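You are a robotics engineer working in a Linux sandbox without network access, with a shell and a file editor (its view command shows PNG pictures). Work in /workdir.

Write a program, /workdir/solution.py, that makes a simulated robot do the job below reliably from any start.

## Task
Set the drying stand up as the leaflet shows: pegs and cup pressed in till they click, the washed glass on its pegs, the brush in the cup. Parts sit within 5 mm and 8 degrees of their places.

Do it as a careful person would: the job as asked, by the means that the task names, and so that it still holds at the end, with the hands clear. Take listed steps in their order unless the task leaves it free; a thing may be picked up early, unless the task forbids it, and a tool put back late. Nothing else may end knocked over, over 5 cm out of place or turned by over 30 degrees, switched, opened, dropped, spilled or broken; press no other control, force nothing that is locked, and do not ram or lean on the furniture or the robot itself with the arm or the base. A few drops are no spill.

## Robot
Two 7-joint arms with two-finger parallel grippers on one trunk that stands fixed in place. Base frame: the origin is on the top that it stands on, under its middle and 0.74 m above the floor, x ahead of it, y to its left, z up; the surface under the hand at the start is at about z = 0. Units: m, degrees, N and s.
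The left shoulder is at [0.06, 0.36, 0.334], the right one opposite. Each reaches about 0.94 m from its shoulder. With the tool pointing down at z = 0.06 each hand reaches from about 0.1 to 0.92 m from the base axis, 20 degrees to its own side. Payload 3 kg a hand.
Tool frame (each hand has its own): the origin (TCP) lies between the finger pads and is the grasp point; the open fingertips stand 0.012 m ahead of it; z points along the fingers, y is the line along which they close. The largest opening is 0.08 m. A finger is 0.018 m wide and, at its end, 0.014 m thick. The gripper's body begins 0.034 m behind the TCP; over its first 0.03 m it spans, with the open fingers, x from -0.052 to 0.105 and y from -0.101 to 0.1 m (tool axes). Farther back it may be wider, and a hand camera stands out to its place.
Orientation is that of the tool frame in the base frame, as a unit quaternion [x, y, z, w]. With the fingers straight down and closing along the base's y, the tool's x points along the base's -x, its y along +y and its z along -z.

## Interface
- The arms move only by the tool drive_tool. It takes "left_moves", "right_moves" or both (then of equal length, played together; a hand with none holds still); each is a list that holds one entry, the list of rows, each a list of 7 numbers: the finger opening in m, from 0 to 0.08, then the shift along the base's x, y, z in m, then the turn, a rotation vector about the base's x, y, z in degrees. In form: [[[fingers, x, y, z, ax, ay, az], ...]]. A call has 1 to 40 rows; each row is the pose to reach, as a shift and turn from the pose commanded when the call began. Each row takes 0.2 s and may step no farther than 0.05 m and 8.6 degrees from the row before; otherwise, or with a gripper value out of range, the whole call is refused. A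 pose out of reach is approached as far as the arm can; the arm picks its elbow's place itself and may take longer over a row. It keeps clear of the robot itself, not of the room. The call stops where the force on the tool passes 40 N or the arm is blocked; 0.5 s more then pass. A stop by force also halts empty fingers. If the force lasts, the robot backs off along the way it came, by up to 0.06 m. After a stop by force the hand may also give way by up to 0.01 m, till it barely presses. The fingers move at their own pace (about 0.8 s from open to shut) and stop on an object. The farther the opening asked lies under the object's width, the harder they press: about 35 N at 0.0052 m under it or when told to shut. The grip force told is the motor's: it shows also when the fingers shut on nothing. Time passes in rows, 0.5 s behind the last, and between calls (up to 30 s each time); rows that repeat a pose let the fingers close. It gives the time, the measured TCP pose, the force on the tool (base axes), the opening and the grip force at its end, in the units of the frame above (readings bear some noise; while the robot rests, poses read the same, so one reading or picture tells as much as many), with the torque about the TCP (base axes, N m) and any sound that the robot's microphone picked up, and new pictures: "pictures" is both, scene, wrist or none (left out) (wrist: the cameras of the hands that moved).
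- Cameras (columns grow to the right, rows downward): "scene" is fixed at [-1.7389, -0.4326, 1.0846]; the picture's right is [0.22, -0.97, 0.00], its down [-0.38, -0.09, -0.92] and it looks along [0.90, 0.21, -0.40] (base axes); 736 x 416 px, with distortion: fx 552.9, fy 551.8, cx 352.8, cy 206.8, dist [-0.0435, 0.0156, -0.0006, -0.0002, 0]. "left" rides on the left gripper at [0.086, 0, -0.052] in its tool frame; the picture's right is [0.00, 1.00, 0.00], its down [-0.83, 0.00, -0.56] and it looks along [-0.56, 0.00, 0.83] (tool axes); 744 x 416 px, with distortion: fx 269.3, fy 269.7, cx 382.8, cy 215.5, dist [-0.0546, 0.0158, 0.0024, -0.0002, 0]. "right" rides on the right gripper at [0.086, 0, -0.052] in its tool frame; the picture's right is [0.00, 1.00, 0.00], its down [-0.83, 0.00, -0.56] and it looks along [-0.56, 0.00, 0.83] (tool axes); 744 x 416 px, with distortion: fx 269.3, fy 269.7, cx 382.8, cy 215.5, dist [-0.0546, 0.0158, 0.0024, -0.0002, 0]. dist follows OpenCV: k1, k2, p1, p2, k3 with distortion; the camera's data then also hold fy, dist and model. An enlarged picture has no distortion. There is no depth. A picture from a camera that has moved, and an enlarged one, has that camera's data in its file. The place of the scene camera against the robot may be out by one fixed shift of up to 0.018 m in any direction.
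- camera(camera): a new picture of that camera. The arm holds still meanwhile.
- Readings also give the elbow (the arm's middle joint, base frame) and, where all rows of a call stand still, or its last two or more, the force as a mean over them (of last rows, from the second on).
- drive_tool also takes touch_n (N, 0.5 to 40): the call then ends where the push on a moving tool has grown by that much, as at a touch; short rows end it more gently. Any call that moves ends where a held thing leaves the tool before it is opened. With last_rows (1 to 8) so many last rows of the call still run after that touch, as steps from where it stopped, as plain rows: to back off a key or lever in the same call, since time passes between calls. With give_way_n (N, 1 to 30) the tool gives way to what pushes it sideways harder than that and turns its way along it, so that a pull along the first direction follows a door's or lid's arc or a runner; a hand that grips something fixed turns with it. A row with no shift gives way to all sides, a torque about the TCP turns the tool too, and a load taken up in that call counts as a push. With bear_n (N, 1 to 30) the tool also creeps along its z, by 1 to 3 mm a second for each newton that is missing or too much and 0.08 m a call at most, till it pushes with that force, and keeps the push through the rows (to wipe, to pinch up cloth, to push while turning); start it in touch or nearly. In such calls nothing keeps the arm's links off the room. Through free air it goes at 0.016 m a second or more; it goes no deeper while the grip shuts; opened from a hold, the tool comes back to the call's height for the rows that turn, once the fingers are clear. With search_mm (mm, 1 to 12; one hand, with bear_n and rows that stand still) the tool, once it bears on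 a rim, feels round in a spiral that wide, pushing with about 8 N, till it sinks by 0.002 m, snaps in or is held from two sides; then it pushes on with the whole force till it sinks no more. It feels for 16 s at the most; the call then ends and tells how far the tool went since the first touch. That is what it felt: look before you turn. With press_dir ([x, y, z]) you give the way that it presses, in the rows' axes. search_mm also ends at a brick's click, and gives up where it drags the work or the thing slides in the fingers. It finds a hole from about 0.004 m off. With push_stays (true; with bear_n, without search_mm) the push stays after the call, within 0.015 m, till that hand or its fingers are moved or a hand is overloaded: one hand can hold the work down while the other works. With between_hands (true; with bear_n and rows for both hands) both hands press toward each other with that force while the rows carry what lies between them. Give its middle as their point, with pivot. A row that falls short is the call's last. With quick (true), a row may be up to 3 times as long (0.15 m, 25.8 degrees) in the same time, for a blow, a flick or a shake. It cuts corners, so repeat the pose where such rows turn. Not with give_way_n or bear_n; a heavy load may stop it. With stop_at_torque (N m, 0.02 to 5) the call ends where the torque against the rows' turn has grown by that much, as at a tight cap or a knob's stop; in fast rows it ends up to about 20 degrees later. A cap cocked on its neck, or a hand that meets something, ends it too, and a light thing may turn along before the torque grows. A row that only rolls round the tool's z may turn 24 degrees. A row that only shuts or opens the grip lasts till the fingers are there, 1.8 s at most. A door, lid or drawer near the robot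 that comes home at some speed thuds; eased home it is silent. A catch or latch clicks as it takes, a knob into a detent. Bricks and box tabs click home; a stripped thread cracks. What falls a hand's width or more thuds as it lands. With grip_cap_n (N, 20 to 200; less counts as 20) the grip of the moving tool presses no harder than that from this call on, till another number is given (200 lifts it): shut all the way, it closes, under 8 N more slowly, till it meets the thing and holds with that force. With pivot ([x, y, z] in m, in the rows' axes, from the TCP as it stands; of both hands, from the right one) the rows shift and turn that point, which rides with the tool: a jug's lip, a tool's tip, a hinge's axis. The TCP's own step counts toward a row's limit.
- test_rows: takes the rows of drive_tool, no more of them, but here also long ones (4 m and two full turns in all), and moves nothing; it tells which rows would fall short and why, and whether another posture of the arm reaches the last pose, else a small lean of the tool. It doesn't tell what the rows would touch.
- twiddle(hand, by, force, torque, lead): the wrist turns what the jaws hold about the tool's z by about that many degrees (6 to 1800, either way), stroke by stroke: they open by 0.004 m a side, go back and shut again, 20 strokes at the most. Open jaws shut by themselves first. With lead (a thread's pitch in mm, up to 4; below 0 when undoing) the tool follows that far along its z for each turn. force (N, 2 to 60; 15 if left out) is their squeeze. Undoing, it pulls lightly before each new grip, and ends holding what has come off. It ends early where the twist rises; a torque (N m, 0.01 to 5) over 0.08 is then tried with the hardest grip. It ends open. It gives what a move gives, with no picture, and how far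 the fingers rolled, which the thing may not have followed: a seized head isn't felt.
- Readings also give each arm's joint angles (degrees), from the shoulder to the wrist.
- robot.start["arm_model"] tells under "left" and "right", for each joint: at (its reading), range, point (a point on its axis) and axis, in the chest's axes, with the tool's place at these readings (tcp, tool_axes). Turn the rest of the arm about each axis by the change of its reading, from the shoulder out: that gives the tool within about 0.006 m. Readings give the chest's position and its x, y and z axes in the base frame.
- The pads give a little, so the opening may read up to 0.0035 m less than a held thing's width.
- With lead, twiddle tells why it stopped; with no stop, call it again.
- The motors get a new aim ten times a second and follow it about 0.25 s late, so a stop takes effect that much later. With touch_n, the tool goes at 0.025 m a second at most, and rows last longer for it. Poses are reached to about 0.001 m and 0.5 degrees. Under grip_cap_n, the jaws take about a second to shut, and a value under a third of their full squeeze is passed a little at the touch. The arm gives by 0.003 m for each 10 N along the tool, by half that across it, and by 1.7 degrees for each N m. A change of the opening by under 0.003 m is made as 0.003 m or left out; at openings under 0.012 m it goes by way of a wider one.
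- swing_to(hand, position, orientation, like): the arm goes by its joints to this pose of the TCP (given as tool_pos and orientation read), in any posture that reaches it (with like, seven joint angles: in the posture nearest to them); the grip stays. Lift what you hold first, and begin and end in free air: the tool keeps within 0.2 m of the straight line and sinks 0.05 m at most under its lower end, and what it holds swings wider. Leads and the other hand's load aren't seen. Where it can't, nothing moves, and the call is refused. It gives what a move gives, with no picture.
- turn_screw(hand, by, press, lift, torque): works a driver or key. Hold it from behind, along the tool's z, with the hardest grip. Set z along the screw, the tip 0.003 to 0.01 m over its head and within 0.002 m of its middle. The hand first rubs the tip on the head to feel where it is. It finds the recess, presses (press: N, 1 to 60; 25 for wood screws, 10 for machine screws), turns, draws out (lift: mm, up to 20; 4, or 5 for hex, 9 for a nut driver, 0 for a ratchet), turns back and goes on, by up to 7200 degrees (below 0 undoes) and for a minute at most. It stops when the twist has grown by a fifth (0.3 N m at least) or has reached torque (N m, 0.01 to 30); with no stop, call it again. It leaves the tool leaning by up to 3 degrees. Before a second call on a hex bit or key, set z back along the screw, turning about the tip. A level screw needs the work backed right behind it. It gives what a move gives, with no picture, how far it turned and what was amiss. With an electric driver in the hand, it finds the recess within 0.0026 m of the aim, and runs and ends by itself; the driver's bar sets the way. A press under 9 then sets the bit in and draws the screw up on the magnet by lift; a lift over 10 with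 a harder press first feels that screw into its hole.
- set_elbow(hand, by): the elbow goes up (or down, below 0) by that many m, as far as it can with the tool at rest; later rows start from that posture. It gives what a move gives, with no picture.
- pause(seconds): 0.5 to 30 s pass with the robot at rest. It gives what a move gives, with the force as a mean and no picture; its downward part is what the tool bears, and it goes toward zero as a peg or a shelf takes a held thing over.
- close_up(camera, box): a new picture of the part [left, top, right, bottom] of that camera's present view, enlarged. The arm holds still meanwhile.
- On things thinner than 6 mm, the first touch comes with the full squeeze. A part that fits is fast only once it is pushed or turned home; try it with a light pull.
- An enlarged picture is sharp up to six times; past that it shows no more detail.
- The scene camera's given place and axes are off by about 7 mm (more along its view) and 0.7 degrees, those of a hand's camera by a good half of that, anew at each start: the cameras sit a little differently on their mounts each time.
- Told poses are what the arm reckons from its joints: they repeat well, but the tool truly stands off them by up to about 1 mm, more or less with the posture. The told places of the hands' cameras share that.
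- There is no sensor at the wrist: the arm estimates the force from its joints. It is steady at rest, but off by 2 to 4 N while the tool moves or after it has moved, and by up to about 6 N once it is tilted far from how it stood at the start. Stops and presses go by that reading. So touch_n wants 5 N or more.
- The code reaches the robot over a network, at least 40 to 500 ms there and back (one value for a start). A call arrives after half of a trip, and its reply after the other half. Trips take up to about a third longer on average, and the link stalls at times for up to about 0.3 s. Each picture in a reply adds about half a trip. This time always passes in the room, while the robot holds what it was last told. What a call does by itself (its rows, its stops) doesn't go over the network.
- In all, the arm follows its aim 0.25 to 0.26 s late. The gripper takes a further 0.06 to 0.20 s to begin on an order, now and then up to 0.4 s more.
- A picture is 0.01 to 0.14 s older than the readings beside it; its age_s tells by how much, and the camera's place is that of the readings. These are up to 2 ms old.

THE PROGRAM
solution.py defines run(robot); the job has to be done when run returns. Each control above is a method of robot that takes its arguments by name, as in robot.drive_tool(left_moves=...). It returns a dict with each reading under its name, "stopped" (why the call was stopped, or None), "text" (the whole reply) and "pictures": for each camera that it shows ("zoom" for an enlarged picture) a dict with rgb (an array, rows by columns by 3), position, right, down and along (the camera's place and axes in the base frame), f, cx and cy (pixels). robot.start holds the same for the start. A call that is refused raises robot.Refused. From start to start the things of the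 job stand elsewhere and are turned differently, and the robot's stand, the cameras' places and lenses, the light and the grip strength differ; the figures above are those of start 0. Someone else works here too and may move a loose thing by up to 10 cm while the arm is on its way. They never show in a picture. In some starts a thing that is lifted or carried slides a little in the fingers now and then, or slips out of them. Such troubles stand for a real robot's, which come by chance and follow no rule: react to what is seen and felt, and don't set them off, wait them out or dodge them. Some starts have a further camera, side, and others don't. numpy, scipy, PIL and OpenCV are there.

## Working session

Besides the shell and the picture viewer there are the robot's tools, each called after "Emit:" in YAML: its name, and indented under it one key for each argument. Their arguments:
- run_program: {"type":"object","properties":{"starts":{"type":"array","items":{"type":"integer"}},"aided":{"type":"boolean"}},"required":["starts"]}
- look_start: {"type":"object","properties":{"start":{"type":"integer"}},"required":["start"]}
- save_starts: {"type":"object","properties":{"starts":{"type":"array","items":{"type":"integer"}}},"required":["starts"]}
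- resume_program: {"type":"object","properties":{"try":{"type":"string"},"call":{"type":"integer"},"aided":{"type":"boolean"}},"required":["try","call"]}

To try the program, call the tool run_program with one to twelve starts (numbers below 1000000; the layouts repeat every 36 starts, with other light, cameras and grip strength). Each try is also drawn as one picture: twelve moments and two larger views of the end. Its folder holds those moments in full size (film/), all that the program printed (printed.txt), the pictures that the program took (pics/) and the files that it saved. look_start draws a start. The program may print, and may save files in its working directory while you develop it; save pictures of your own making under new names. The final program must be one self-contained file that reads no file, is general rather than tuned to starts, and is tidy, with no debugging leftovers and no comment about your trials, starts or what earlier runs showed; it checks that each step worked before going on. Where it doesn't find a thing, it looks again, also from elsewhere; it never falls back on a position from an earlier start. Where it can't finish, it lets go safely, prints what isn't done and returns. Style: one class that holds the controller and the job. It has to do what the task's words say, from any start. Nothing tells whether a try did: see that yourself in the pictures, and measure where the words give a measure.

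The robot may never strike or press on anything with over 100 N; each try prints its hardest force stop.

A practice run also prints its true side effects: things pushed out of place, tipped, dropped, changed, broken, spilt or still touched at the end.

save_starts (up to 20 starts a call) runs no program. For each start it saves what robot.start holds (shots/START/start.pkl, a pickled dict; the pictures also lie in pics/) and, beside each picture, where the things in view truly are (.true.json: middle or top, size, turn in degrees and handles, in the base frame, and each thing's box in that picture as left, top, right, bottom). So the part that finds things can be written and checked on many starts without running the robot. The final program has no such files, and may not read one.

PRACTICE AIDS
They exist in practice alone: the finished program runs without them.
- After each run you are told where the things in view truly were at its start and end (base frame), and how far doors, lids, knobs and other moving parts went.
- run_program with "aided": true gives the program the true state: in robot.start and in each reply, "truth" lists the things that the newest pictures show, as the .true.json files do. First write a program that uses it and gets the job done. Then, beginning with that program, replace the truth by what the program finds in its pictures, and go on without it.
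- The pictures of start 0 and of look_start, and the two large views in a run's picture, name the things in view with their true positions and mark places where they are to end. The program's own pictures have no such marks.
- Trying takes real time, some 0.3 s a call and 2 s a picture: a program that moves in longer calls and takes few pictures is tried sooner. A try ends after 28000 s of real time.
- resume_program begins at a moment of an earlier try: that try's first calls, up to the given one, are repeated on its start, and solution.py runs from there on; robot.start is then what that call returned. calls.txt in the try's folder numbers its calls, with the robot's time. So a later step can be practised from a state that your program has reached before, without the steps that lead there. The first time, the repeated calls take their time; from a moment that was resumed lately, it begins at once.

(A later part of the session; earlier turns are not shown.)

```bash
cd /workdir && cat src/d_vis.py src/e_class.py
```

```text
def make_view(picture, hand):
    """A picture with its camera model; the pose is corrected later by the camera's mount."""
    axes = np.column_stack([picture["right"], picture["down"], picture["along"]])
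    told = frame(Rotation.from_matrix(axes).as_matrix(), picture["position"])
    dist = np.zeros(5) if picture.get("dist") is None else np.array(picture["dist"], float)
    return Record(hand=hand, told=told, pose=told, dist=dist, rgb=picture["rgb"],
                  free=np.ones(picture["rgb"].shape[:2], np.uint8), tone=None, cue=(None, None), cover=None,
                  focal=np.array([picture["f"], picture.get("fy", picture["f"])]),
                  middle=np.array([picture["cx"], picture["cy"]]) - 0.5)


def edge_map(view):
    """The direction of the edge at each pixel, as the cosine and sine of twice its angle, faded where it is faint."""
    smooth = blur(view.tone, 0.7)
    across, down = (cv2.Sobel(smooth, -1, dx, 1 - dx, scale=1 / 8) for dx in (1, 0))
    energy = (across ** 2 + down ** 2).sum(-1) + (0.015 * smooth[..., 0] + 1) ** 2
    return np.dstack([(across ** 2 - down ** 2).sum(-1), 2 * (across * down).sum(-1)]) * (view.free / energy)[..., None]


def ramp(value, low, high):
    return np.clip((value - low) / (high - low), 0, 1)


def colour_cue(view, colour):
    """How much each pixel looks like a part of that colour, from 0 to 1."""
    if view.cue[0] != colour:
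        light, red, yellow = blur(view.tone, 0.8).transpose(2, 0, 1)
        level = np.median(light[::4, ::4])
        strength = np.hypot(red, yellow) / (light + 0.1 * level)
        millimetre = 0.001 * view.focal[0] / max(view.pose[2, 3], 0.1)
        if colour in TINTS:
            behind = cv2.medianBlur(view.rgb, min(int(35 * millimetre), 70) * 2 + 1)
            _, red, yellow = (np.log((blur(np.float32(view.rgb), 0.8) + 3) / (behind + 3.0)) @ OPPONENTS.T).transpose(2, 0, 1)
            strength = np.hypot(red, yellow)
        if colour == "black":
            cue = ramp(light / level, 0.68, 0.48) * ramp(strength, 0.3, 0.2)
        elif colour == "white":
            size = int(6.5 * millimetre) * 2 + 3
            ridge = cv2.morphologyEx(light, cv2.MORPH_TOPHAT, np.ones((size, size), np.uint8))
            cue = ramp(ridge / (light + 1), 0.02, 0.1) * ramp(strength, 0.15, 0.09) * ramp(light / level, 0.6, 0.8)
        else:
            hue, spread, weak, strong, glaring = (PAINTS | TINTS)[colour]
            off = np.abs((np.degrees(np.arctan2(red, yellow)) - hue + 180) % 360 - 180)
            cue = ramp(off, spread + 5, spread - 3) * ramp(strength, weak, strong) * ramp(strength, glaring + 0.1, glaring)
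        view.cue = colour, np.float32(cue * view.free)
    return view.cue[1]


def project(view, points):
    """Pixels of points; those behind the camera or far beside it land outside the picture."""
    p = (points - view.pose[:3, 3]) @ view.pose[:3, :3]
    x, y = (np.clip(p[..., i] / np.maximum(p[..., 2], 1e-6), -2, 2) for i in (0, 1))
    k1, k2, p1, p2, k3 = view.dist
    r2 = x * x + y * y
    gain = 1 + r2 * (k1 + r2 * (k2 + r2 * k3))
    bent = [x * gain + 2 * p1 * x * y + p2 * (r2 + 2 * x * x), y * gain + p1 * (r2 + 2 * y * y) + 2 * p2 * x * y]
    return np.stack(bent, -1) * view.focal + view.middle


def in_picture(view, pixels, margin=2):
    """Whether pixels lie inside the picture and are not hidden by the camera's own hand."""
    inside = ((pixels >= margin) & (pixels <= np.array(view.rgb.shape[1::-1]) - 1 - margin)).all(-1)
    return inside & (sample(view.free, pixels) > 0)


def shade(view, points):
    """Notes how near to the camera known things come at each pixel, from points on them."""
    depths = out_of(view.pose, points)[:, 2]
    view.cover = np.full(view.free.shape, 9, np.float32)
    for depth, *pixel in sorted(np.column_stack([depths, project(view, points)])[depths > 0.03].tolist(), reverse=True):
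        cv2.circle(view.cover, np.int32(pixel), int(0.004 * view.focal[0] / depth), depth + 0.008, -1)


def in_sight(view, points):
    """Whether points show in the picture, with neither the hand nor a known thing in front of them."""
    pixels = project(view, points)
    open_ = view.cover is None or out_of(view.pose, points)[:, 2] < sample(view.cover, pixels)
    return in_picture(view, pixels, 4) & open_


def sample(image, pixels):
    """The image's values at pixels (..., 2)."""
    flat = np.resize(pixels.astype(np.float32).reshape(-1, 2), (pixels[..., 0].size // 1024 + 1, 1024, 2))
    values = cv2.remap(image, flat, None, cv2.INTER_LINEAR, borderMode=cv2.BORDER_REPLICATE)
    return values.reshape(-1, *image.shape[2:])[:pixels[..., 0].size].reshape(pixels.shape[:-1] + image.shape[2:])


def plan_grid(low, high, height, spacing):
    x, y = np.meshgrid(np.arange(low[0], high[0], spacing), np.arange(low[1], high[1], spacing), indexing="ij")
    return np.stack([x, y, np.full_like(x, height)], -1)


def blur(image, sigma):
    return cv2.GaussianBlur(image, (0, 0), sigma)


def ring_map(view, grid, spacing):
    """How much each place of a level grid looks like the middle of a socket's white ring."""
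    pixels = project(view, grid)
    plan = sample(np.float32(view.rgb).mean(-1), pixels)
    half = int(0.013 / spacing)
    radius = np.hypot(*np.mgrid[-half:half + 1, -half:half + 1]) * spacing
    pattern = blur(np.float32((radius > HOLE_RADIUS) & (radius < RING_RADIUS)), 0.0008 / spacing)
    match = cv2.matchTemplate(cv2.copyMakeBorder(plan, *[half] * 4, cv2.BORDER_REPLICATE), pattern, cv2.TM_CCOEFF_NORMED)
    return match * in_picture(view, pixels, 6)


def match_sockets(view, middle, radius):
    """How well the best pose of the base within a square round the middle fits the rings in a view, and that pose."""
    grid = plan_grid(middle - radius, middle + radius, BASE_TOP, 0.001)
    match = blur(cv2.dilate(ring_map(view, grid, 0.001), np.ones((5, 5))), 1)
    best = 0, None
    for yaw in range(-88, 89, 2):
        steps = np.round(SOCKETS @ turn(2, yaw).T / 0.001).astype(int)
        total = sum(np.roll(match, -step[:2], (0, 1)) for step in steps) / len(steps)
        if total.max() > best[0]:
            best = total.max(), frame(turn(2, yaw), grid.reshape(-1, 3)[total.argmax()] * (1, 1, 0))
    return best


def ring_middle(view, guess, reach):
    """The middle of the ring near a guessed place, on the same level, or None."""
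    spacing = 0.0005
    grid = plan_grid(guess - reach - 0.013, guess + reach + 0.013, guess[2], spacing)
    match = ring_map(view, grid, spacing) * (np.linalg.norm(grid - guess, axis=-1) < reach)
    if match.max() < 0.7:
        return None
    middle = grid.reshape(-1, 3)[match.argmax()]
    around = np.radians(np.arange(0, 360, 7.5))
    spokes = np.column_stack([np.cos(around), np.sin(around), 0 * around])
    radii = np.arange(0.003, 0.0115, 0.0002)
    for _ in range(4):
        light = sample(np.float32(view.rgb).mean(-1), project(view, middle + spokes[:, None] * radii[:, None]))
        light = np.maximum(light - (light.max(1, keepdims=True) + np.median(light[:, -1])) / 2, 0) + 1e-9
        reach_out = light @ radii / light.sum(1)
        terms = np.column_stack([spokes[:, :2], np.ones(len(spokes))])
        middle = middle + np.r_[np.linalg.lstsq(terms, reach_out, rcond=None)[0][:2], 0]
    return middle if np.std(reach_out) < 0.0004 else None


def blot(mask, view, points):
    """Clears a mask where the hull of those points lies that are in front of the camera."""
    points = points[out_of(view.pose, points)[:, 2] > 0.01]
    if len(points) > 2:
        cv2.fillConvexPoly(mask, cv2.convexHull(np.int32(project(view, points))), 0)


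@lru_cache
def contour_marks(name, spacing):
    """Places on a part's rims and sides that can show as contour: z, radius, normal, angle and whether on a side."""
    outline = KINDS[name].outline
    closed = np.vstack([(outline[0, 0], 0), outline, (outline[-1, 0], 0)])
    runs = np.diff(closed, axis=0)
    normals = unit(runs[:, ::-1] * (-1, 1))
    marks = []
    for (z, r), before, after in zip(outline, normals[:-1], normals[1:]):
        if before[1] * after[0] - before[0] * after[1] > 0.05:
            count = max(6, int(2 * np.pi * r / spacing))
            marks += [(z, r, *unit(before + after), 2 * np.pi * i / count, 0) for i in range(count)]
    for start, run, normal in zip(closed, runs, normals):
        count = int(run[0] / spacing)
        marks += [(*(start + run * (i + 0.5) / count), *normal, way, 1) for i in range(count) for way in (-1, 1)]
    return np.array(marks).T


def contour(view, name, pose, spacing):
    """Points that may lie on a part's outer contour at poses (..., 4, 4), their outward directions, and which do."""
    z, r, rise, spread, around, side = contour_marks(name, spacing)
    eye = out_of(pose, view.pose[None, :3, 3])
    graze = side * r / (np.hypot(eye[..., 0], eye[..., 1]) + 1e-9)
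    around = np.arctan2(eye[..., 1], eye[..., 0]) + np.where(side, around * np.arccos(np.minimum(graze, 1)), around)
    c, s, zero = np.cos(around), np.sin(around), np.zeros_like(around)
    points, normal = np.stack([r * c, r * s, z + zero], -1), np.stack([spread * c, spread * s, rise + zero], -1)
    sight = unit(points - eye)
    across = unit(np.cross(sight, np.stack([-s, c, zero], -1)))
    outward = np.where(side[:, None], normal, across * np.sign((across * normal).sum(-1, keepdims=True)))
    shown = ~pierces(KINDS[name].outline, points + 0.00005 * outward, sight) & (graze < 1)
    return into(pose, points), outward @ np.swapaxes(pose[..., :3, :3], -1, -2), shown


def pierces(outline, points, sight):
    """Whether the lines through the points along the sight directions pass through the solid."""
    nearest = -(points[..., :2] * sight[..., :2]).sum(-1) / ((sight[..., :2] ** 2).sum(-1) + 1e-12)
    climb = np.where(np.abs(sight[..., 2]) < 1e-9, 1e-9, sight[..., 2])
    hit = np.zeros(nearest.shape, bool)
    for (z0, r0), (z1, r1) in zip(outline[:-1], outline[1:]):
        if z1 > z0:
            ends = (z0 - points[..., 2]) / climb, (z1 - points[..., 2]) / climb
            p = points + np.clip(nearest, np.minimum(*ends), np.maximum(*ends))[..., None] * sight
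            hit |= np.hypot(p[..., 0], p[..., 1]) < r0 + (r1 - r0) * (p[..., 2] - z0) / (z1 - z0)
    return hit


def edge_offsets(view, points, outward, reach):
    """How far outward of each contour point the picture shows an edge, how clear it is, and a pixel's size there."""
    pixels = project(view, points)
    way = (project(view, points + 0.001 * outward) - pixels) / 0.001
    pixel = 1 / np.linalg.norm(way, axis=-1)
    way = way * pixel[:, None]
    step = max(0.5, reach / np.median(pixel) / 12)
    steps, aside = np.arange(-19, 20) * step, max(1.0, step)
    line = pixels[:, None] + steps[:, None] * way[:, None]
    beside = way[:, None, ::-1] * (aside, -aside)
    lines = gaussian_filter1d(sample(view.tone, np.array([line - beside, line, line + beside])), 1.0, axis=2)
    profile = lines.mean(0)
    slope = np.linalg.norm(profile[:, 2:] - profile[:, :-2], axis=-1)
    slant = np.linalg.norm(lines[2] - lines[0], axis=-1)[:, 1:-1] * step / aside
    clear = np.maximum(slope ** 2 - slant ** 2, 0) / (slope ** 2 + (0.02 * profile[:, 1:-1, 0] + 1.5) ** 2)
    offsets = steps[1:-1] * pixel[:, None]
    merit = (clear * np.exp(-(offsets / np.maximum(reach, 2 * pixel)[:, None]) ** 2) * slope ** 0.3)[:, 1:-1]
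    merit *= (slope[:, 1:-1] >= slope[:, :-2]) & (slope[:, 1:-1] >= slope[:, 2:])
    rows, best = np.arange(len(points)), merit.argmax(1) + 1
    low, top, high = (slope[rows, best + i] for i in (-1, 0, 1))
    shift = np.clip((high - low) / (2 * (2 * top - low - high) + 1e-6), -0.5, 0.5)
    return offsets[rows, best] + shift * step * pixel, clear[rows, best] * (merit.max(1) > 0), pixel


def middle_of(name, pose):
    return pose[..., :3, 3] + pose[..., :3, 2] * KINDS[name].length / 2


def core_of(name, pose):
    """The middle of a part's bulk, which hardly moves when the part is mistaken end for end."""
    return pose[..., :3, 3] + pose[..., :3, 2] * KINDS[name].core


def fit_part(views, name, pose, reach=0.004, give=(0.02,) * 3 + (0.5,) * 3, axes=np.eye(3)):
    """The pose near the given one at which a part's contour meets the edges in the views.

    give tells how far its middle may be off along the axes, and how far it may be turned about them (radians).
    """
    basis = np.kron(np.eye(2), axes)
    stiffness = basis @ np.diag(10 * np.asarray(give, float) ** -2) @ basis.T
    damping = np.diag([0.002 ** -2] * 3 + [0.08 ** -2] * 3)
    total = np.zeros(6)
    for near in np.geomspace(reach, 0.0005, 7):
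        middle, rows = middle_of(name, pose), []
        for view in views:
            points, outward, shown = contour(view, name, pose, 0.002)
            shown &= in_sight(view, points)
            if shown.any():
                points, outward = points[shown], outward[shown]
                rows.append(np.column_stack([*edge_offsets(view, points, outward, near), outward, np.cross(points - middle, outward)]))
        if not rows:
            break
        rows = np.concatenate(rows)
        offset, clear, pixel, terms = *rows[:, :3].T, rows[:, 3:]
        change, scale = np.zeros(6), np.maximum(near / 2, 0.8 * pixel)
        for _ in range(4):
            weighted = terms.T * clear / (1 + ((offset - terms @ change) / scale) ** 2) ** 2 / scale ** 2
            change = np.linalg.solve(weighted @ terms + damping + stiffness, weighted @ offset - stiffness @ total)
        total += change
        spin = Rotation.from_rotvec(change[3:]).as_matrix()
        pose = frame(spin @ pose[:3, :3], middle + change[:3] + spin @ (pose[:3, 3] - middle))
    return pose


def agreement(view, name, pose):
    """How well a view shows a part at that pose: the share of its contour in view, on an edge, and of its colour."""
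    points, outward, shown = contour(view, name, pose, 0.002)
    seen = shown & in_sight(view, points)
    if seen.sum() < 8:
        return np.zeros(3)
    offset, clear, pixel = edge_offsets(view, points[seen], outward[seen], 0.0005)
    inside = sample(colour_cue(view, KINDS[name].colour), project(view, points[seen] - 0.003 * outward[seen]))
    return np.array([seen.sum() / shown.sum(), np.mean(clear / (1 + (offset / np.maximum(0.0006, pixel)) ** 4)), inside.mean()])


def shows(view, name, pose):
    """Whether a near view has edges along most of a part's contour; glass takes on the colour of what is behind it."""
    seen, edged, _ = agreement(view, name, pose)
    return seen > 0.2 and edged > EDGED


def points_of(name, pose):
    return into(pose, skin(name, 0.01))


def apart(name, a, b):
    """How far the ends of a part at one pose are from its ends at another, at the most."""
    ends = np.outer((0, KINDS[name].length), UP)
    return np.linalg.norm(into(a, ends) - into(b, ends), axis=1).max()


def likeness(views, name, pose):
    """How well the views together show a part at that pose, from 0 to 1."""
< truncated lines 289-467 >
...], radii[FOREARM + 2:], balls[:, :10], radii[:10]) - 0.012,
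            ball_gap(balls[:, links:], radii[links:], balls[:, 14:FOREARM + 3], radii[14:FOREARM + 3]) - 0.005], 0)

    # ----- Planning -----

    def route(self, hand, start, goal):
        """The corners of a free route in joint space, cut into swings that stay near a straight line.

        Trees of free stretches grow from both ends, first straight up and then at random, till they meet.
        """
        other = other_hand(hand)

        def slack(joints):
            poses = link_frames(hand, joints)[:, 7]
            near = np.minimum(self.hand_clearance(poses, self.opening[hand]), self.load_clearance(hand, poses))
            between = hands_gap(self.tool(other), self.opening[other], poses, self.opening[hand])
            return np.min([self.arm_slack(hand, joints, self.joints(other)), near - 0.025, between - 0.035], 0)

        ends = np.minimum(slack(np.array([start, goal])) - 0.002, 0)

        def free(a, b):
            path = joint_line(a, b)
            need = np.minimum(*[np.minimum(end + 0.0005 * np.abs(path - q).max(1), 0) for end, q in zip(ends, (start, goal))])
            return all((slack(path[i::4]) >= need[i::4]).all() for i in range(min(4, len(path))))

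        def nearest(tree, joints):
            return min(tree, key=lambda branch: np.linalg.norm((branch[-1] - joints) * JOINT_SWEEP))

        if free(start, goal):
            return swings(hand, start, goal)
        trees = [[start]], [[goal]]
        for count in range(500):
            ours, theirs = trees[count % 2], trees[1 - count % 2]
            if count < 8:
                branch = ours[-1]
                path = straight_path(hand, branch[-1], moved(link_frames(hand, branch[-1])[7], 0.05 * UP))
                tip = branch[-1] if path is None else path[-1]
            else:
                aim = self.random.dirichlet((1, 1, 1)) @ [start, goal, PARKED] + self.random.normal(0, 10 + count / 10, 7)
                branch = nearest(ours, aim)
                tip = branch[-1] + (aim - branch[-1]) * min(1, self.random.choice((12, 25, 50)) / np.abs(aim - branch[-1]).max())
            if joint_room(tip) > 3 and free(branch[-1], tip):
                ours.append(branch + [tip])
                if free(tip, (rest := nearest(theirs, tip))[-1]):
                    points, corners = (ours[-1] + rest[::-1])[::-1 if count % 2 else 1], []
                    while len(points) > 1:
                        far = next(i for i in range(len(points) - 1, 0, -1) if i == 1 or free(points[0], points[i]))
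                        corners, points = corners + swings(hand, points[0], points[far]), points[far:]
                    return corners
        raise Setback(f"the {hand} arm has no free route")

    def reach(self, hand, poses):
        """For each tool pose the best posture that is free, and its cost; infinite where there is none.

        Poses far over on the other arm's side cost more; so do those like ones already tried in this step, so that
        a new try goes another way.
        """
        cost, best = np.full(len(poses), np.inf), np.zeros((len(poses), 7))
        for first in range(0, len(poses), 150):
            joints, index = postures(hand, poses[first:first + 150])
            strain = ((joints - JOINT_EASY) / 90) ** 2 @ JOINT_WEIGHT + (np.maximum(18 - joint_room(joints), 0) / 10) ** 2
            order = np.lexsort((strain, index))
            joints, index, strain = joints[order], index[order] + first, strain[order]
            rank = np.arange(len(index)) - np.searchsorted(index, index)
            for low, high in ((0, 1), (1, 4), (4, 10), (10, 16), (16, 22), (22, 28)):
                tried = np.flatnonzero((rank >= low) & (rank < high) & (strain < np.minimum(cost[index], 5)))
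                if len(tried):
                    slack = self.arm_slack(hand, joints[tried])
                    total = strain[tried] + np.where(slack > 0, (np.maximum(0.03 - slack, 0) / 0.02) ** 2, np.inf)
                    for i, value in zip(tried, total):
                        if value < cost[index[i]]:
                            cost[index[i]], best[index[i]] = value, joints[i]
        cost += (np.maximum(-np.sign(ARM_FOOT[hand][1]) * poses[:, 1, 3] - 0.2, 0) / 0.1) ** 2
        for _, pose in (entry for entry in self.tried if entry[0] == hand):
            alike = np.sum(poses[:, :3, :3] * pose[:3, :3], (1, 2)) > 2.88
            cost += 3.0 * (alike & (np.linalg.norm(poses[:, :3, 3] - pose[:3, 3], axis=1) < 0.08))
        return cost, best

    def way_out(self, hand, joints, shift, opening, skip, other_joints=PARKED):
        """The posture at the end of a straight shift of the tool, if that way is free."""
        path = straight_path(hand, joints, moved(link_frames(hand, joints)[7], shift))
        if path is None or joint_room(path).min() < 3 or np.abs(np.diff(path, axis=0)).max() > 9:
            return None
        gap = self.hand_clearance(link_frames(hand, path)[:, 7], opening, skip).min()
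        return path[-1] if gap > 0.0005 and self.arm_slack(hand, path, other_joints).min() > -0.004 else None

    def stances(self, hand, part, part_pose, ways, step=15.0):
        """The postures in which a hand has a part at a pose by one of these grips, cheapest first."""
        which, rolls = combinations(np.arange(len(ways), dtype=int), np.arange(0, 360, step))
        entries = np.array([way.pose @ frame(turn(2, way.skew)) for way in ways]).reshape(-1, 4, 4)
        poses = axis_frame(part_pose[:3, 3], part_pose[:3, 2]) @ frame(turn(2, rolls)) @ entries[which]
        usable = (np.abs(poses[:, 2, 1]) < 0.6) & (poses[:, 2, 2] < -0.3)
        usable[usable] = ball_gap(into(poses[usable], HAND_BALLS[:, :3]), HAND_BALLS[:, 3], *FIXED) > 0.012
        which, poses = which[usable], poses[usable]
        spans = np.array([way.span for way in ways])[which]
        cramp, openings = np.full(len(poses), np.inf), spans + SPARE
        for spare, extra in ((SPARE, 0), (SPARE / 2, 1), (SPARE / 4, 3)):
            for span in set(spans[(cramp > extra) & (spans + spare <= OPEN)]):
                chosen = np.flatnonzero((spans == span) & (cramp > extra))
                gap = self.hand_clearance(poses[chosen], span + spare, part)
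                value = np.where(gap > 0.001, (np.maximum(0.008 - gap, 0) / 0.004) ** 2 + extra, np.inf)
                better = value < cramp[chosen]
                cramp[chosen[better]], openings[chosen[better]] = value[better], span + spare
        cost = cramp + np.array([way.cost for way in ways])[which] + (poses[:, 2, 1] / 0.25) ** 2 + 2 * (1 + poses[:, 2, 2])
        eyes = into(poses, CAMERA_AT[None]) + 0.06 * UP
        sight = eyes + np.linspace(0, 0.85, 14)[:, None] * (middle_of(part.name, part_pose) - eyes)
        cost += 2 * (cKDTree(self.clutter([part])).query(sight, distance_upper_bound=0.012)[0].min(-1, initial=1) < 0.012)
        order, found = np.argsort(cost)[:min(np.isfinite(cost).sum(), 1200)], []
        for first in range(0, len(order), 120):
            chosen = order[first:first + 120]
            found += [Record(hand=hand, grip=ways[which[i]], part_pose=part_pose, pose=poses[i], opening=openings[i],
                             joints=joints, cost=cost[i] + strain)
                      for i, strain, joints in zip(chosen, *self.reach(hand, poses[chosen])) if strain < np.inf]
            if len(found) > 30:
                break
        return sorted(found, key=lambda stance: stance.cost)

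    def open_stance(self, stances, part, shifts, graze=0.0015):
        """The first of the stances that has a free way in, with that way and the posture from which it starts."""
        things = self.clutter([part])
        for stance in stances[:25]:
            points = into(stance.part_pose, skin(part.name, 0.005))
            near = things[part_distance(part.name, out_of(stance.part_pose, things)) < 0.12]
            for stance.shift in shifts(stance):
                steps = np.linspace(0, 1, 14)[:, None, None] * stance.shift
                gaps = np.hstack([self.room_distance(points + steps), part_distance(part.name, out_of(stance.part_pose, near - steps))])
                passing = np.min(hand_gaps((points - steps).reshape(-1, 3), stance.pose, stance.opening))
                if passing > 0.001 and (gaps > np.minimum(gaps[0], 0.004) - graze).all():
                    stance.over = self.way_out(stance.hand, stance.joints, stance.shift, stance.opening, part)
                    if stance.over is not None:
                        return stance
        return None

    def plan_put(self, hand, part, place, ways):
        """How a hand can bring a part down to its place by one of these grips."""
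        return self.open_stance(self.stances(hand, part, place.pose, ways), part, lambda _: [place.rise * UP])

    def plan_take(self, part, place):
        """How to pick a part up: by a grip that also puts it in, or by one from which the other hand takes it."""
        offers = []
        for hand in HANDS:
            for final, ways, step in ((True, putting_grips(part.name), 15), (False, passing_grips(part.name), 7.5)):
                stances = self.stances(hand, part, part.pose, ways, step)
                offers += [(stance.cost + 2.5 * (not final), final, stance) for stance in stances[:12]]
        refused = []
        for cost, final, stance in sorted(offers, key=lambda offer: offer[0]):
            key = stance.hand, id(stance.grip)
            if key not in refused and len(refused) < 10 and self.open_stance([stance], part, ways_in):
                if (self.plan_put(stance.hand, part, place, [stance.grip]) if final
                        else self.plan_handover(stance.hand, part, place, stance.grip)):
                    stance.cost, stance.final = cost, final
                    return stance
                refused.append(key)
        return None

    def plan_lift(self, part):
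        """How to pick a part up by any grip at all, if need be nudging a neighbour."""
        stances = [stance for hand in HANDS for stance in self.stances(hand, part, part.pose, lifting_grips(part.name), 10)]
        stances.sort(key=lambda stance: stance.cost)
        return self.open_stance(stances, part, ways_in) or self.open_stance(stances, part, ways_in, 0.005)

    def plan_rest(self, hand, place):
        """Where a hand can put its part down; if a place is given, so that the part can be taken for it from there."""
        part, shape = self.held[hand].part, KINDS[self.held[hand].part.name]
        local = plan_grid((-0.11, -0.45), (0.11, 0.45), 0, 0.015).reshape(-1, 3)
        spots = into(self.stand, local)
        edge = np.abs(box_distance(local[:, :2], *np.array(BOARD)[:, :2]))
        room = np.min([cKDTree(self.clutter()[:, :2]).query(spots[:, :2])[0], box_distance(local, *BASE), edge + 0.015,
                       LEAFLET_FOOT - local[:, 0] - 0.03, spots[:, 0] - 0.2], 0)
        roomy = []
        for _ in range(4):
            roomy.append(spots[room.argmax()])
            room[np.linalg.norm(spots - roomy[-1], axis=1) < 0.07] = -1
        things = cKDTree(self.clutter())
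        for tilts in (shape.flat, (60, 120), (0, 30, 150, 180)):
            poses = np.concatenate([self.resting_poses(part.name, spot, tilts, 45) for spot in roomy])
            poses = poses[things.query(into(poses, skin(part.name)))[0].min(-1) > 0.01]
            offers = [stance for pose in poses for stance in self.stances(hand, part, pose, [self.grip_of(hand)])[:1]]
            offers.sort(key=lambda stance: stance.cost)
            if offers := list(islice((stance for stance in offers if self.open_stance([stance], part, ways_in)), 8)):
                break
        for stance in offers if place else ():
            if self.plan_take(Record(name=part.name, pose=stance.part_pose), place):
                return stance
        return offers[0] if offers else None

    def plan_handover(self, giver, part, place, grip):
        """Where the two hands can meet so that the other takes a part by a grip that puts it in."""
        taker, side = other_hand(giver), 1 if giver == "left" else -1
        puts = self.stances(taker, part, place.pose, putting_grips(part.name))
        ways = list({id(stance.grip): stance.grip for stance in puts}.values())[:8]
        if not ways:
            return None
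        which, rolls = combinations(np.arange(len(ways)), np.arange(0, 360, 30.0))
        holds = frame(turn(2, rolls)) @ np.array([way.pose for way in ways])[which]
        gap = np.concatenate([passing_gap(grip, holds[which == i], way.width) for i, way in enumerate(ways)])
        facing = holds[:, :2, 0] @ grip.pose[:2, 2]
        awkward = np.array([way.cost for way in ways])[which] + 0.5 * (1 - facing) + (np.maximum(0.006 - gap, 0) / 0.002) ** 2
        chosen = [i for i in np.argsort(awkward) if gap[i] > 0.002][:5]
        x, y, z, heading, tilt, roll = combinations(
            (0.24, 0.32), (-0.06, 0.06), (0.14, 0.21), -side * np.array([65, 90, 115]), (35, 55, 75), (-40, -20, 0, 20, 40))
        roll = roll - np.degrees(np.arctan2(grip.pose[1, 2], grip.pose[0, 2]))
        meets = frame(turn(2, heading) @ turn(1, tilt) @ turn(2, roll), np.column_stack([x, y, z]))
        give_cost, give = self.reach(giver, meets @ grip.pose)
        give_cost += 6 * z
        best = np.argsort(give_cost)[:150]
        best = best[np.isfinite(give_cost[best])]
        best = best[self.hand_clearance(meets[best] @ grip.pose, grip.width + SPARE, part) > 0.025]
        offers = []
        for i in chosen:
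            take_cost, take = self.reach(taker, meets[best] @ holds[i])
            offers += [(awkward[i] + give_cost[m] + take_cost[k], i, m, take[k]) for k, m in enumerate(best) if take_cost[k] < np.inf]
        for cost, i, m, take in sorted(offers, key=lambda offer: offer[0])[:40]:
            way, gives = ways[which[i]], meets[m] @ grip.pose
            over = self.way_out(taker, take, 0.06 * meets[m, :3, 2], way.width + SPARE, part, give[m])
            if over is not None and self.way_out(giver, give[m], -0.09 * gives[:3, 2], grip.width + SPARE, part, take) is not None:
                return Record(cost=cost, give=give[m], over=over, grip=make_grip(holds[i], way.width))
        return None

    def plan_view(self, hand, target, distance, yaws, slants=(0,), sides=(0,)):
        """The cost and posture of the best of these views of a point by a hand's camera."""
        yaw, slant, side = combinations(yaws, slants, sides)
        axes = turn(2, side) @ turn(1, slant) @ turn(2, yaw - side) @ turn(1, 180) @ turn(2, 90)
        camera = frame(turn(1, -CAMERA_LEAN) @ turn(2, 90), CAMERA_AT)
        poses = frame(axes, target - distance * axes[:, :, 2]) @ np.linalg.inv(camera)
        cost, joints = self.reach(hand, poses)
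        cost += (slant / 25) ** 2 + np.where(self.hand_clearance(poses, self.opening[hand]) > 0.025, 0, np.inf)
        return cost.min(), joints[cost.argmin()]
```

```bash
cd /workdir && sed -n 285,319p src/d_vis.py; sed -n 1,150p src/e_class.py
```

```text
def likeness(views, name, pose):
    """How well the views together show a part at that pose, from 0 to 1."""
    seen, edged, coloured = np.array([agreement(view, name, pose) for view in views]).T
    weight = seen ** 2 / max((seen ** 2).sum(), 0.5)
    enough = {"brush": 0.15, "cup": 0.75}.get(name, 0.3)
    return (weight @ edged) * ramp(weight @ coloured, enough / 6, enough)


def scan(view, name, poses, radius, count):
    """The few best matches among the poses, each tried at all level shifts up to the radius."""
    middle = middle_of(name, poses).mean(0)
    shifts = plan_grid((-radius, -radius), (radius, radius), 0, 0.0035).reshape(-1, 3)
    shifts = shifts[np.linalg.norm(shifts, axis=1) < radius]
    slides = project(view, middle + shifts) - project(view, middle)
    soft = 0.0016 * view.focal[0] / np.linalg.norm(middle - view.pose[:3, 3])
    edges = blur(edge_map(view), soft)
    cue = blur(colour_cue(view, KINDS[name].colour), soft)
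    found = []
    for pose, points, outward, shown in zip(poses, *contour(view, name, poses, 0.005)):
        pixels = project(view, points[shown])
        way = project(view, points[shown] + 0.003 * outward[shown]) - pixels
        double = 2 * np.arctan2(way[:, 1], way[:, 0])
        at = pixels + slides[:, None]
        edged = sample(edges, at).reshape(len(at), -1) @ np.column_stack([np.cos(double), np.sin(double)]).ravel()
        score = (edged + 0.6 * (sample(cue, at - way) - sample(cue, at + way)).sum(1)) / len(pixels)
        found.append((score.max(), moved(pose, shifts[score.argmax()])))
    best = []
    for _, pose in sorted(found, key=lambda match: -match[0]):
        if all(angle(pose[:3, 2], other[:3, 2]) > 20 or np.linalg.norm(pose[:3, 3] - other[:3, 3]) > 0.02 for other in best):
            best.append(pose)
        if len(best) == count:
            break
    return best


class Setback(Exception):
    """A step did not work out and has to be tried anew."""


class DryingStand:
    """The controller of the two arms and the job that they do."""

    def __init__(self, robot):
        self.robot = robot
        self.now = robot.start
        self.stand = None
        self.parts = [Record(name=name, pose=None, sure=False, done=False) for name, _ in STEPS]
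        self.filled = {}
        self.tried = []
        self.surveyed = False
        self.held = dict.fromkeys(HANDS)
        self.opening = dict.fromkeys(HANDS, OPEN)
        self.mount = {hand: frame() for hand in HANDS}
        self.white = {hand: np.ones(3) for hand in HANDS}
        self.lens = {hand: make_view(robot.start["pictures"][hand], hand) for hand in HANDS}
        for hand, lens in self.lens.items():
            lens.on_tool = np.linalg.inv(self.tool(hand)) @ lens.told
        self.random = np.random.default_rng(0)

    # ----- Readings and moves -----

    def joints(self, hand):
        return np.array(self.now[hand + "_joint angles"], float)

    def tool(self, hand):
        return frame(Rotation.from_quat(self.now[hand + "_orientation"]).as_matrix(), self.now[hand + "_tool_pos"])

    def width(self, hand):
        return self.now[hand + "_gripper_width"]

    def grip_of(self, hand):
        return make_grip(np.linalg.inv(self.held[hand].pose), self.held[hand].width)

    def drive(self, hand, goal=None, opening=None, step=0.03, rest=0, **options):
        """Moves the tool straight toward the goal; it has to get there unless it is told to feel for something."""
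        shift, spin = pose_gap(self.tool(hand), goal) if goal is not None else (np.zeros(3), np.zeros(3))
        if opening is not None:
            self.opening[hand] = float(np.clip(opening, 0, OPEN))
        count = min(int(max(np.linalg.norm(shift) / step, np.linalg.norm(spin) / 7)) + 1, 40 - rest)
        shares = list(np.arange(1, count + 1) / count) + [1.0] * rest
        rows = [[self.opening[hand], *(np.r_[shift, spin] * share).tolist()] for share in shares]
        self.now = self.robot.drive_tool(**{hand + "_moves": [rows]}, **options)
        if self.held[hand] and self.width(hand) < EMPTY:
            raise Setback(f"the {self.held[hand].part.name} has left the {hand} hand")
        if goal is not None and "touch_n" not in options and self.distance_to(hand, goal) > 0.005:
            raise Setback(f"the {hand} hand fell short: {self.now['stopped']}")

    def distance_to(self, hand, pose):
        return np.linalg.norm(pose[:3, 3] - self.tool(hand)[:3, 3])

    def swing(self, hand, joints):
        """Swings the arm to these joint readings; where it finds no way, in halves, and a short stretch by rows."""
        start, goal = self.joints(hand), link_frames(hand, joints)[7]
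        try:
            self.now = self.robot.swing_to(
                hand=hand, position=goal[:3, 3].tolist(), like=joints.tolist(),
                orientation=Rotation.from_matrix(goal[:3, :3]).as_quat().tolist())
        except self.robot.Refused:
            if np.abs((joints - start) * JOINT_SWEEP).max() < 16:
                return self.drive(hand, goal)
            self.swing(hand, (start + joints) / 2)
            if posture_gap(hand, self.joints(hand), (start + joints) / 2) > 0.04:
                raise Setback(f"the {hand} arm does not follow its route") from None
            self.swing(hand, joints)
        if self.now["stopped"]:
            raise Setback(f"the {hand} arm was stopped: {self.now['stopped']}")

    def travel(self, hand, joints):
        """Takes the arm to these joint readings along a route that is free."""
        self.tried.append((hand, link_frames(hand, joints)[7]))
        for _ in range(6):
            for corner in self.route(hand, self.joints(hand), joints):
                self.swing(hand, corner)
                if posture_gap(hand, self.joints(hand), corner) > 0.02:
                    break
            if self.distance_to(hand, self.tried[-1][1]) < 0.005 and posture_gap(hand, self.joints(hand), joints) < 0.07:
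                return
        raise Setback(f"the {hand} arm does not follow its route")

    def go(self, hand, joints):
        """Parks the other arm and takes this one to these joint readings."""
        if np.abs(self.joints(other_hand(hand)) - PARKED).max() > 8:
            self.travel(other_hand(hand), PARKED)
        self.travel(hand, joints)

    # ----- Clearances -----

    def room_distance(self, points):
        """How far points are from the table, the board, the base, the leaflet and the walls."""
        if self.stand is None:
            return points[..., 2] - LEAFLET_TOP * (points[..., 0] > 0.48) - 0.14 * (points[..., 0] <= 0.48)
        p = out_of(self.stand, points.reshape(-1, 3))
        x, y, z = p.T
        lean = np.radians(LEAFLET_LEAN)
        face = (LEAFLET_FOOT - x) * np.cos(lean) + (z - BOARD_TOP) * np.sin(lean)
        leaflet = np.max([face, np.abs(y) - LEAFLET_HALF, z - LEAFLET_TOP], 0)
        boxes = [box_distance(p, *box) for box in (BOARD, BASE, NEXT_TABLE)]
        return np.min([z, BACK_WALL - x, y - SIDE_WALL, leaflet, *boxes], 0).reshape(points.shape[:-1])

    def clutter(self, skip=()):
        """Points on the holders and on the parts, but for those to skip and those in a hand."""
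        if self.stand is None:
            return np.full((1, 3), 10.0)
        skip = [*skip, *(load.part for load in self.held.values() if load)]
        parts = [part for part in self.parts if part.pose is not None and all(part is not other for other in skip)]
        return np.concatenate([into(self.stand, holder_points())] + [into(part.pose, skin(part.name)) for part in parts])

    def hand_clearance(self, poses, opening, skip=None):
        """The least distance of the hand from the room and the parts, at each tool pose."""
        boxes = hand_boxes(opening)
        gap = np.minimum(self.room_distance(into(poses, box_edge_points(boxes))).min(-1), 0.04)
        points = self.clutter([skip])
        low, high = boxes[:, 0].min(0), boxes[:, 1].max(0)
        for i in np.flatnonzero(gap > 0):
            local = out_of(poses[i], points)
            local = local[((local > low - gap[i]) & (local < high + gap[i])).all(1)]
            gap[i] = box_distance(local[:, None], boxes[:, 0], boxes[:, 1]).min(initial=gap[i])
        return gap

    def load_clearance(self, hand, poses):
        """The least distance of the held part from the room and the other parts."""
        load = self.held[hand]
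        if not load:
            return np.full(len(poses), 0.04)
        points = into(poses @ load.pose, skin(load.part.name, 0.012))
        return np.minimum(self.room_distance(points), cKDTree(self.clutter()).query(points)[0]).min(-1)

    def arm_slack(self, hand, joints, other_joints=PARKED):
        """How much more than needed the arm keeps off the room, the parts and the robot itself."""
        other = other_hand(hand)
        balls, radii = arm_balls(link_frames(hand, joints))
        links = len(ARM_BALLS)
        arm = balls[:, 8:links]
        room = np.minimum(self.room_distance(arm), cKDTree(self.clutter()).query(arm)[0]) - radii[8:links]
        other_balls, other_radii = arm_balls(link_frames(other, other_joints))
        return np.min([
            room.min(-1) - 0.022,
            ball_gap(balls[:, 8:], radii[8:], *FIXED) - 0.012,
            ball_gap(arm, radii[8:links], other_balls, other_radii) - 0.02,
            ball_gap(balls[:, links:], radii[links:], other_balls[:links], other_radii[:links]) - 0.02,
            ball_gap(balls[:, FOREARM + 2:], radii[FOREARM + 2:], balls[:, :10], radii[:10]) - 0.012,
            ball_gap(balls[:, links:], radii[links:], balls[:, 14:FOREARM + 3], radii[14:FOREARM + 3]) - 0.005], 0)
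```

```bash
cd /workdir && cat src/f_see.py
```

```text
    # ----- Seeing -----

    def look(self, hand, about=None):
        """A new view by a hand's camera, enlarged round some points if they are given."""
        if about is None:
            picture = self.robot.camera(camera=hand)["pictures"][hand]
        else:
            lens = self.lens[hand]
            lens.pose = self.tool(hand) @ lens.on_tool @ self.mount[hand]
            pixels, size = project(lens, (about[:, None] + 0.012 * unit(SPOKES)).reshape(-1, 3)), np.array(lens.rgb.shape[1::-1])
            half = size / 2 * np.clip((np.ptp(pixels, axis=0) / size).max(), 0.25, 1)
            middle = np.clip((pixels.min(0) + pixels.max(0)) / 2, half, size - half)
            box = np.r_[middle - half, middle + half].astype(int).tolist()
            picture = self.robot.close_up(camera=hand, box=box)["pictures"]["zoom"]
        view = make_view(picture, hand)
        view.bodies = {h: (link_frames(h, self.joints(h)), self.tool(h), self.width(h)) for h in HANDS}
        return self.develop(view)

    def develop(self, view):
        """Corrects a view's pose and colours, and marks what the robot itself hides in it."""
        view.pose = view.told @ self.mount[view.hand]
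        view.tone, view.cue = np.float32(view.rgb * self.white[view.hand] @ OPPONENTS.T), (None, None)
        view.free[:] = 1
        for _, tool, opening in view.bodies.values():
            for box in hand_boxes(opening)[len(HAND_BOXES):]:
                blot(view.free, view, into(tool, box_edge_points(box[None] + [[-0.001], [0.001]])))
        view.ground = view.free.copy()
        balls, radii = arm_balls(view.bodies[other_hand(view.hand)][0])
        for *middle, radius in np.vstack([np.column_stack([balls, radii]), MAST_BALLS[:8]]):
            blot(view.ground, view, middle + radius * unit(SPOKES))
        for hand in HANDS:
            blot(view.ground, view, ARM_FOOT[hand] + FOOT_HULL)
        if self.stand is not None:
            top = LEAFLET_FOOT + (LEAFLET_TOP - BOARD_TOP) * np.tan(np.radians(LEAFLET_LEAN))
            corners = [(x, y * LEAFLET_HALF, z) for x, z in ((LEAFLET_FOOT, BOARD_TOP), (top, LEAFLET_TOP)) for y in (-1.02, 1.02)]
            blot(view.ground, view, into(self.stand, np.linspace(corners[:2], corners[2:], 8).reshape(-1, 3)))
        return view

    def view_from(self, hand, target, distance, yaws, slants=(0,), sides=(0,)):
        """Moves a camera over a point and looks; None if it cannot get there."""
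        cost, joints = self.plan_view(hand, target, distance, yaws, slants, sides)
        if not np.isfinite(cost):
            return None
        self.go(hand, joints)
        return self.look(hand)

    def find_stand(self):
        """Looks for the base by the pattern of its six white rings."""
        for hand, x, y in (("left", 0.32, 0), ("right", 0.32, 0), ("left", 0.36, 0.15), ("right", 0.36, -0.15)):
            view = self.view_from(hand, np.array([x, y, BASE_TOP]), 0.42, (0, 20, -20))
            if view is not None:
                score, stand = match_sockets(view, np.array([x, y]), 0.3)
                if score > 0.6:
                    self.stand = stand
                    return view
        raise Setback("the base was not found")

    def calibrate(self, first):
        """Works out the base's place, the cameras' mounts and their colours from views of the rings."""
        views = [first]
        for hand in HANDS:
            for yaw, slant in ((-80, -20), (0, 0), (80, -20)):
                views.append(self.view_from(hand, self.stand[:3, 3] + BASE_TOP * UP, 0.24, (yaw,), (slant,), (yaw,)))
        views, sightings = [view for view in views if view is not None], []
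        for view in views:
            rings = [(socket, ring_middle(view, guess, 0.018)) for socket, guess in zip(SOCKETS, into(self.stand, SOCKETS))]
            rings = np.array([ring for ring in rings if ring[1] is not None])
            if len(rings) > 2:
                sightings.append((view, rings[:, 0], project(view, rings[:, 1])))
        if any(sum(view.hand == hand for view, _, _ in sightings) < 2 for hand in HANDS):
            raise Setback("the sockets are not in plain view")
        rough = self.stand

        def misses(values):
            self.stand = rough @ frame(turn(2, values[2]), np.r_[values[:2] / 1000, 0])
            for hand, mount in zip(HANDS, values[3:].reshape(2, 6)):
                self.mount[hand] = frame(Rotation.from_rotvec(mount[3:], degrees=True).as_matrix(), mount[:3] / 1000)
            terms = [values[3:] / np.tile((4, 4, 6, 0.4, 0.4, 0.4), 2)]
            for view, sockets, pixels in sightings:
                view.pose = view.told @ self.mount[view.hand]
                miss = (project(view, into(self.stand, sockets)) - pixels) / view.focal * view.pose[2, 3]
                terms += [(miss - miss.mean(0)).ravel() / 0.00008, miss.mean(0) / 0.0004]
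            return np.concatenate(terms)

        misses(least_squares(misses, np.zeros(15), method="lm").x)
        board = plan_grid(np.add(BOARD[0], 0.01), (LEAFLET_FOOT - 0.01, BOARD[1][1]), BOARD_TOP, 0.01).reshape(-1, 3)
        board = into(self.stand, board[box_distance(board, *BASE) > 0.02])
        for hand in HANDS:
            pixels = [(view, project(view, board)) for view in views if view.hand == hand]
            colour = np.median(np.concatenate([sample(view.rgb, at[in_picture(view, at)]) for view, at in pixels]), 0)
            self.white[hand] = BOARD_COLOUR * colour.mean() / colour
        return [self.develop(view) for view in views]

    def survey(self, views=()):
        """Looks for the parts whose place is in doubt: first round where they were, then all over the workplace."""
        were = [out_of(self.stand, core_of(part.name, part.pose)[None])[0] for part in self.parts if not part.sure and part.pose is not None]
        near = [(x + dx, y + dy, 0.28) for x, y, _ in were for dx, dy in ((0, -0.05), (-0.04, 0.03), (0.04, 0.03))]
        views = list(views)
        for targets in filter(None, [near] + SURVEYS):
            for x, y, distance in targets:
                target = into(self.stand, np.array([(x, y, 0)]))[0] + self.random.normal(0, 0.01, 3)
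                hand = "left" if target[1] > 0 else "right"
                views.append(self.view_from(hand, target, distance, np.arange(-60, 61, 20), (0, 8, 16), np.arange(0, 360, 45)))
            views, doubtful = list(filter(None, views)), [part for part in self.parts if not part.sure]
            for view in views:
                shade(view, self.clutter(doubtful))
            for name in KINDS:
                self.locate(views, [part for part in doubtful if part.name == name], SURE if targets is not SURVEYS[-1] else LIKELY)
            if all(part.sure for part in self.parts):
                break
            views = []
        self.surveyed = True

    def height_of(self, name, poses):
        """How far a part at these poses is above resting on the table, the board or the base."""
        points = out_of(self.stand, into(poses, skin(name, 0.005)))
        ground = np.max([(box_distance(points * (1, 1, 0), *box) < -0.003) * box[1][2] for box in (BOARD, BASE)], 0)
        return (points[..., 2] - ground).min(-1)

    def resting_poses(self, name, place, tilts, step):
        """Poses of a part that rests with its middle over a place, at these tilts and all turns."""
        tilts, turns = np.array([(tilt, around) for tilt in tilts for around in range(0, 360, step if tilt % 180 else 360)]).T
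        poses = frame(turn(2, turns) @ turn(1, tilts))
        poses = moved(poses, np.r_[place[:2], 0] - middle_of(name, poses))
        return moved(poses, -self.height_of(name, poses)[:, None] * UP)

    def settle(self, views, name, guess):
        """The likeness and pose of a part near a guessed pose: on the ground, and upright if it nearly is, if the views allow."""
        pose = fit_part(views, name, guess, 0.005)
        points = points_of(name, pose)
        sunk = min(self.room_distance(points).min(), ball_gap(points, 0 * points[:, 0], *FIXED))
        score = likeness(views, name, pose) * (sunk > -0.016 and self.height_of(name, pose) < 0.03)
        if score > 0.8 * LIKELY:
            middle, upright = middle_of(name, pose), angle(pose[:3, 2], UP) < 20
            rest = frame(origin=middle - KINDS[name].length / 2 * UP) if upright else pose
            ray = np.mean([unit(view.pose[:3, 3] - middle) for view in views], 0)
            rest = moved(rest, -self.height_of(name, rest) * ray / max(ray[2], 0.5))
            rest = fit_part(views, name, rest, 0.004, (0.02, 0.02, 0.0004) + (0.003 if upright else 0.05,) * 3)
            if (resting := likeness(views, name, rest)) > 0.65 * score:
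                score, pose = max(score, resting), rest
        return Record(score=score, pose=pose)

    def spots(self, views, name):
        """The places where the views show a part's colour, likeliest first, each with its best view."""
        local = plan_grid((-0.42, -0.62), (0.33, 0.6), 0.022, 0.003)
        grid = into(self.stand, local)
        ground = grid[..., 0] > -0.03
        alike = {"cup": [(x, y, r + 0.005) for x, y, r, _ in HOLDERS],
                 "long peg": [(x, y, RING_RADIUS + 0.005) for x, y, _ in SOCKETS]}.get(name, [])
        alike += [(*out_of(self.stand, part.pose[None, :3, 3])[0, :2], 0.028) for part in self.parts if part.done]
        for x, y, radius in alike:
            ground &= np.hypot(local[..., 0] - x, local[..., 1] - y) > radius
        votes, seen = np.zeros(ground.shape), []
        for view in views:
            pixels = project(view, grid)
            seen.append(in_picture(view, pixels) & (sample(view.ground, pixels) > 0) & ground)
            cue = sample(colour_cue(view, KINDS[name].colour), pixels) * seen[-1]
            if name == "cup":
                cue *= np.where(box_distance(local, *BASE) < 0.008, 0.1, 1)
            votes += np.sqrt(blur(cue, 3)) * seen[-1]
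        votes = (votes / np.maximum(np.sum(seen, 0), 1)) ** 2
        while votes.max() > 0.03:
            at = np.unravel_index(votes.argmax(), votes.shape)
            about = grid[at] + 0.04 * unit(SPOKES)
            merit = [sees[at] * in_picture(view, project(view, about)).mean() ** 2 / np.linalg.norm(view.pose[:3, 3] - grid[at])
                     for view, sees in zip(views, seen)]
            yield grid[at], views[np.argmax(merit)]
            votes[np.linalg.norm(grid - grid[at], axis=-1) < 0.035] = 0

    def locate(self, views, parts, enough):
        """Gives parts of one kind the poses at which the views show that kind best; those like enough are sure."""
        if not parts:
            return
        name, found = parts[0].name, []
        known = [Record(score=1, pose=part.pose) for part in self.parts if part.sure and part.name == name]

        def weigh(guess):
            seeing = [view for view in views if in_picture(view, project(view, middle_of(name, guess)))]
            if seeing:
                found.append(self.settle(seeing, name, guess))
                found.sort(key=lambda match: -match.score)
                found[:] = [match for i, match in enumerate(found) if all(
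                    np.linalg.norm(core_of(name, match.pose) - core_of(name, other.pose)) > 0.02 for other in known + found[:i])]

        for part in parts:
            if part.pose is not None:
                weigh(part.pose)
        if name == "brush":
            weigh(self.stand @ frame(origin=(*BRUSH_HOLDER[:2], BOARD_TOP)))
        for place, view in islice(self.spots(views, name), 8 + 4 * len(parts)):
            sure = [core_of(name, match.pose) for match in known + found if match.score > CERTAIN]
            if len(sure) >= len(known) + len(parts):
                break
            if all(np.linalg.norm((core - place)[:2]) > KINDS[name].length / 3 for core in sure):
                poses = self.resting_poses(name, place, KINDS[name].tilts, 12)
                for pose in scan(view, name, poses, 0.012 + 0.45 * KINDS[name].length, 4):
                    weigh(fit_part([view], name, pose, 0.005, (0.02, 0.02, 0.005, 0.3, 0.3, 0.3)))
        for part, match in zip(parts, found):
            if match.score > LIKELY:
                part.pose, part.sure = match.pose, match.score > enough

    def doubt(self, part):
        part.sure = self.surveyed = False

    def review(self, view, part):
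        """The pose of a part as a view from near by shows it; if it or a neighbour is gone, that is a setback."""
        for other in self.parts:
            if other is not part and other.sure and not other.done and np.linalg.norm((other.pose - part.pose)[:2, 3]) < 0.24:
                shade(view, self.clutter([other]))
                pose = fit_part([view], other.name, other.pose, 0.005, (0.004,) * 3 + (0.1,) * 3)
                if agreement(view, other.name, pose)[0] > 0.7 and likeness([view], other.name, pose) < 0.15:
                    self.doubt(other)
        shade(view, self.clutter([part]))
        name, flipped = part.name, part.pose @ frame(turn(0, 180), 2 * KINDS[part.name].core * UP)
        fits = [fit_part([view], name, guess, 0.005) for guess in (part.pose, flipped)]
        best = fits[int(agreement(view, name, fits[1])[1] > agreement(view, name, fits[0])[1] + 0.1)]
        tilt = 0.01 if angle(part.pose[:3, 2], UP) < 3 else 0.05
        pose = fit_part([view], name, part.pose, 0.004, (0.003, 0.003, 0.001, tilt, tilt, 0.1))
        if not shows(view, name, best):
            self.doubt(part)
        elif apart(name, best, pose) > 0.012:
            part.pose = best
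            self.doubt(part)
        if not self.surveyed:
            raise Setback(f"things round the {name} are not where they seemed")
        return pose
```

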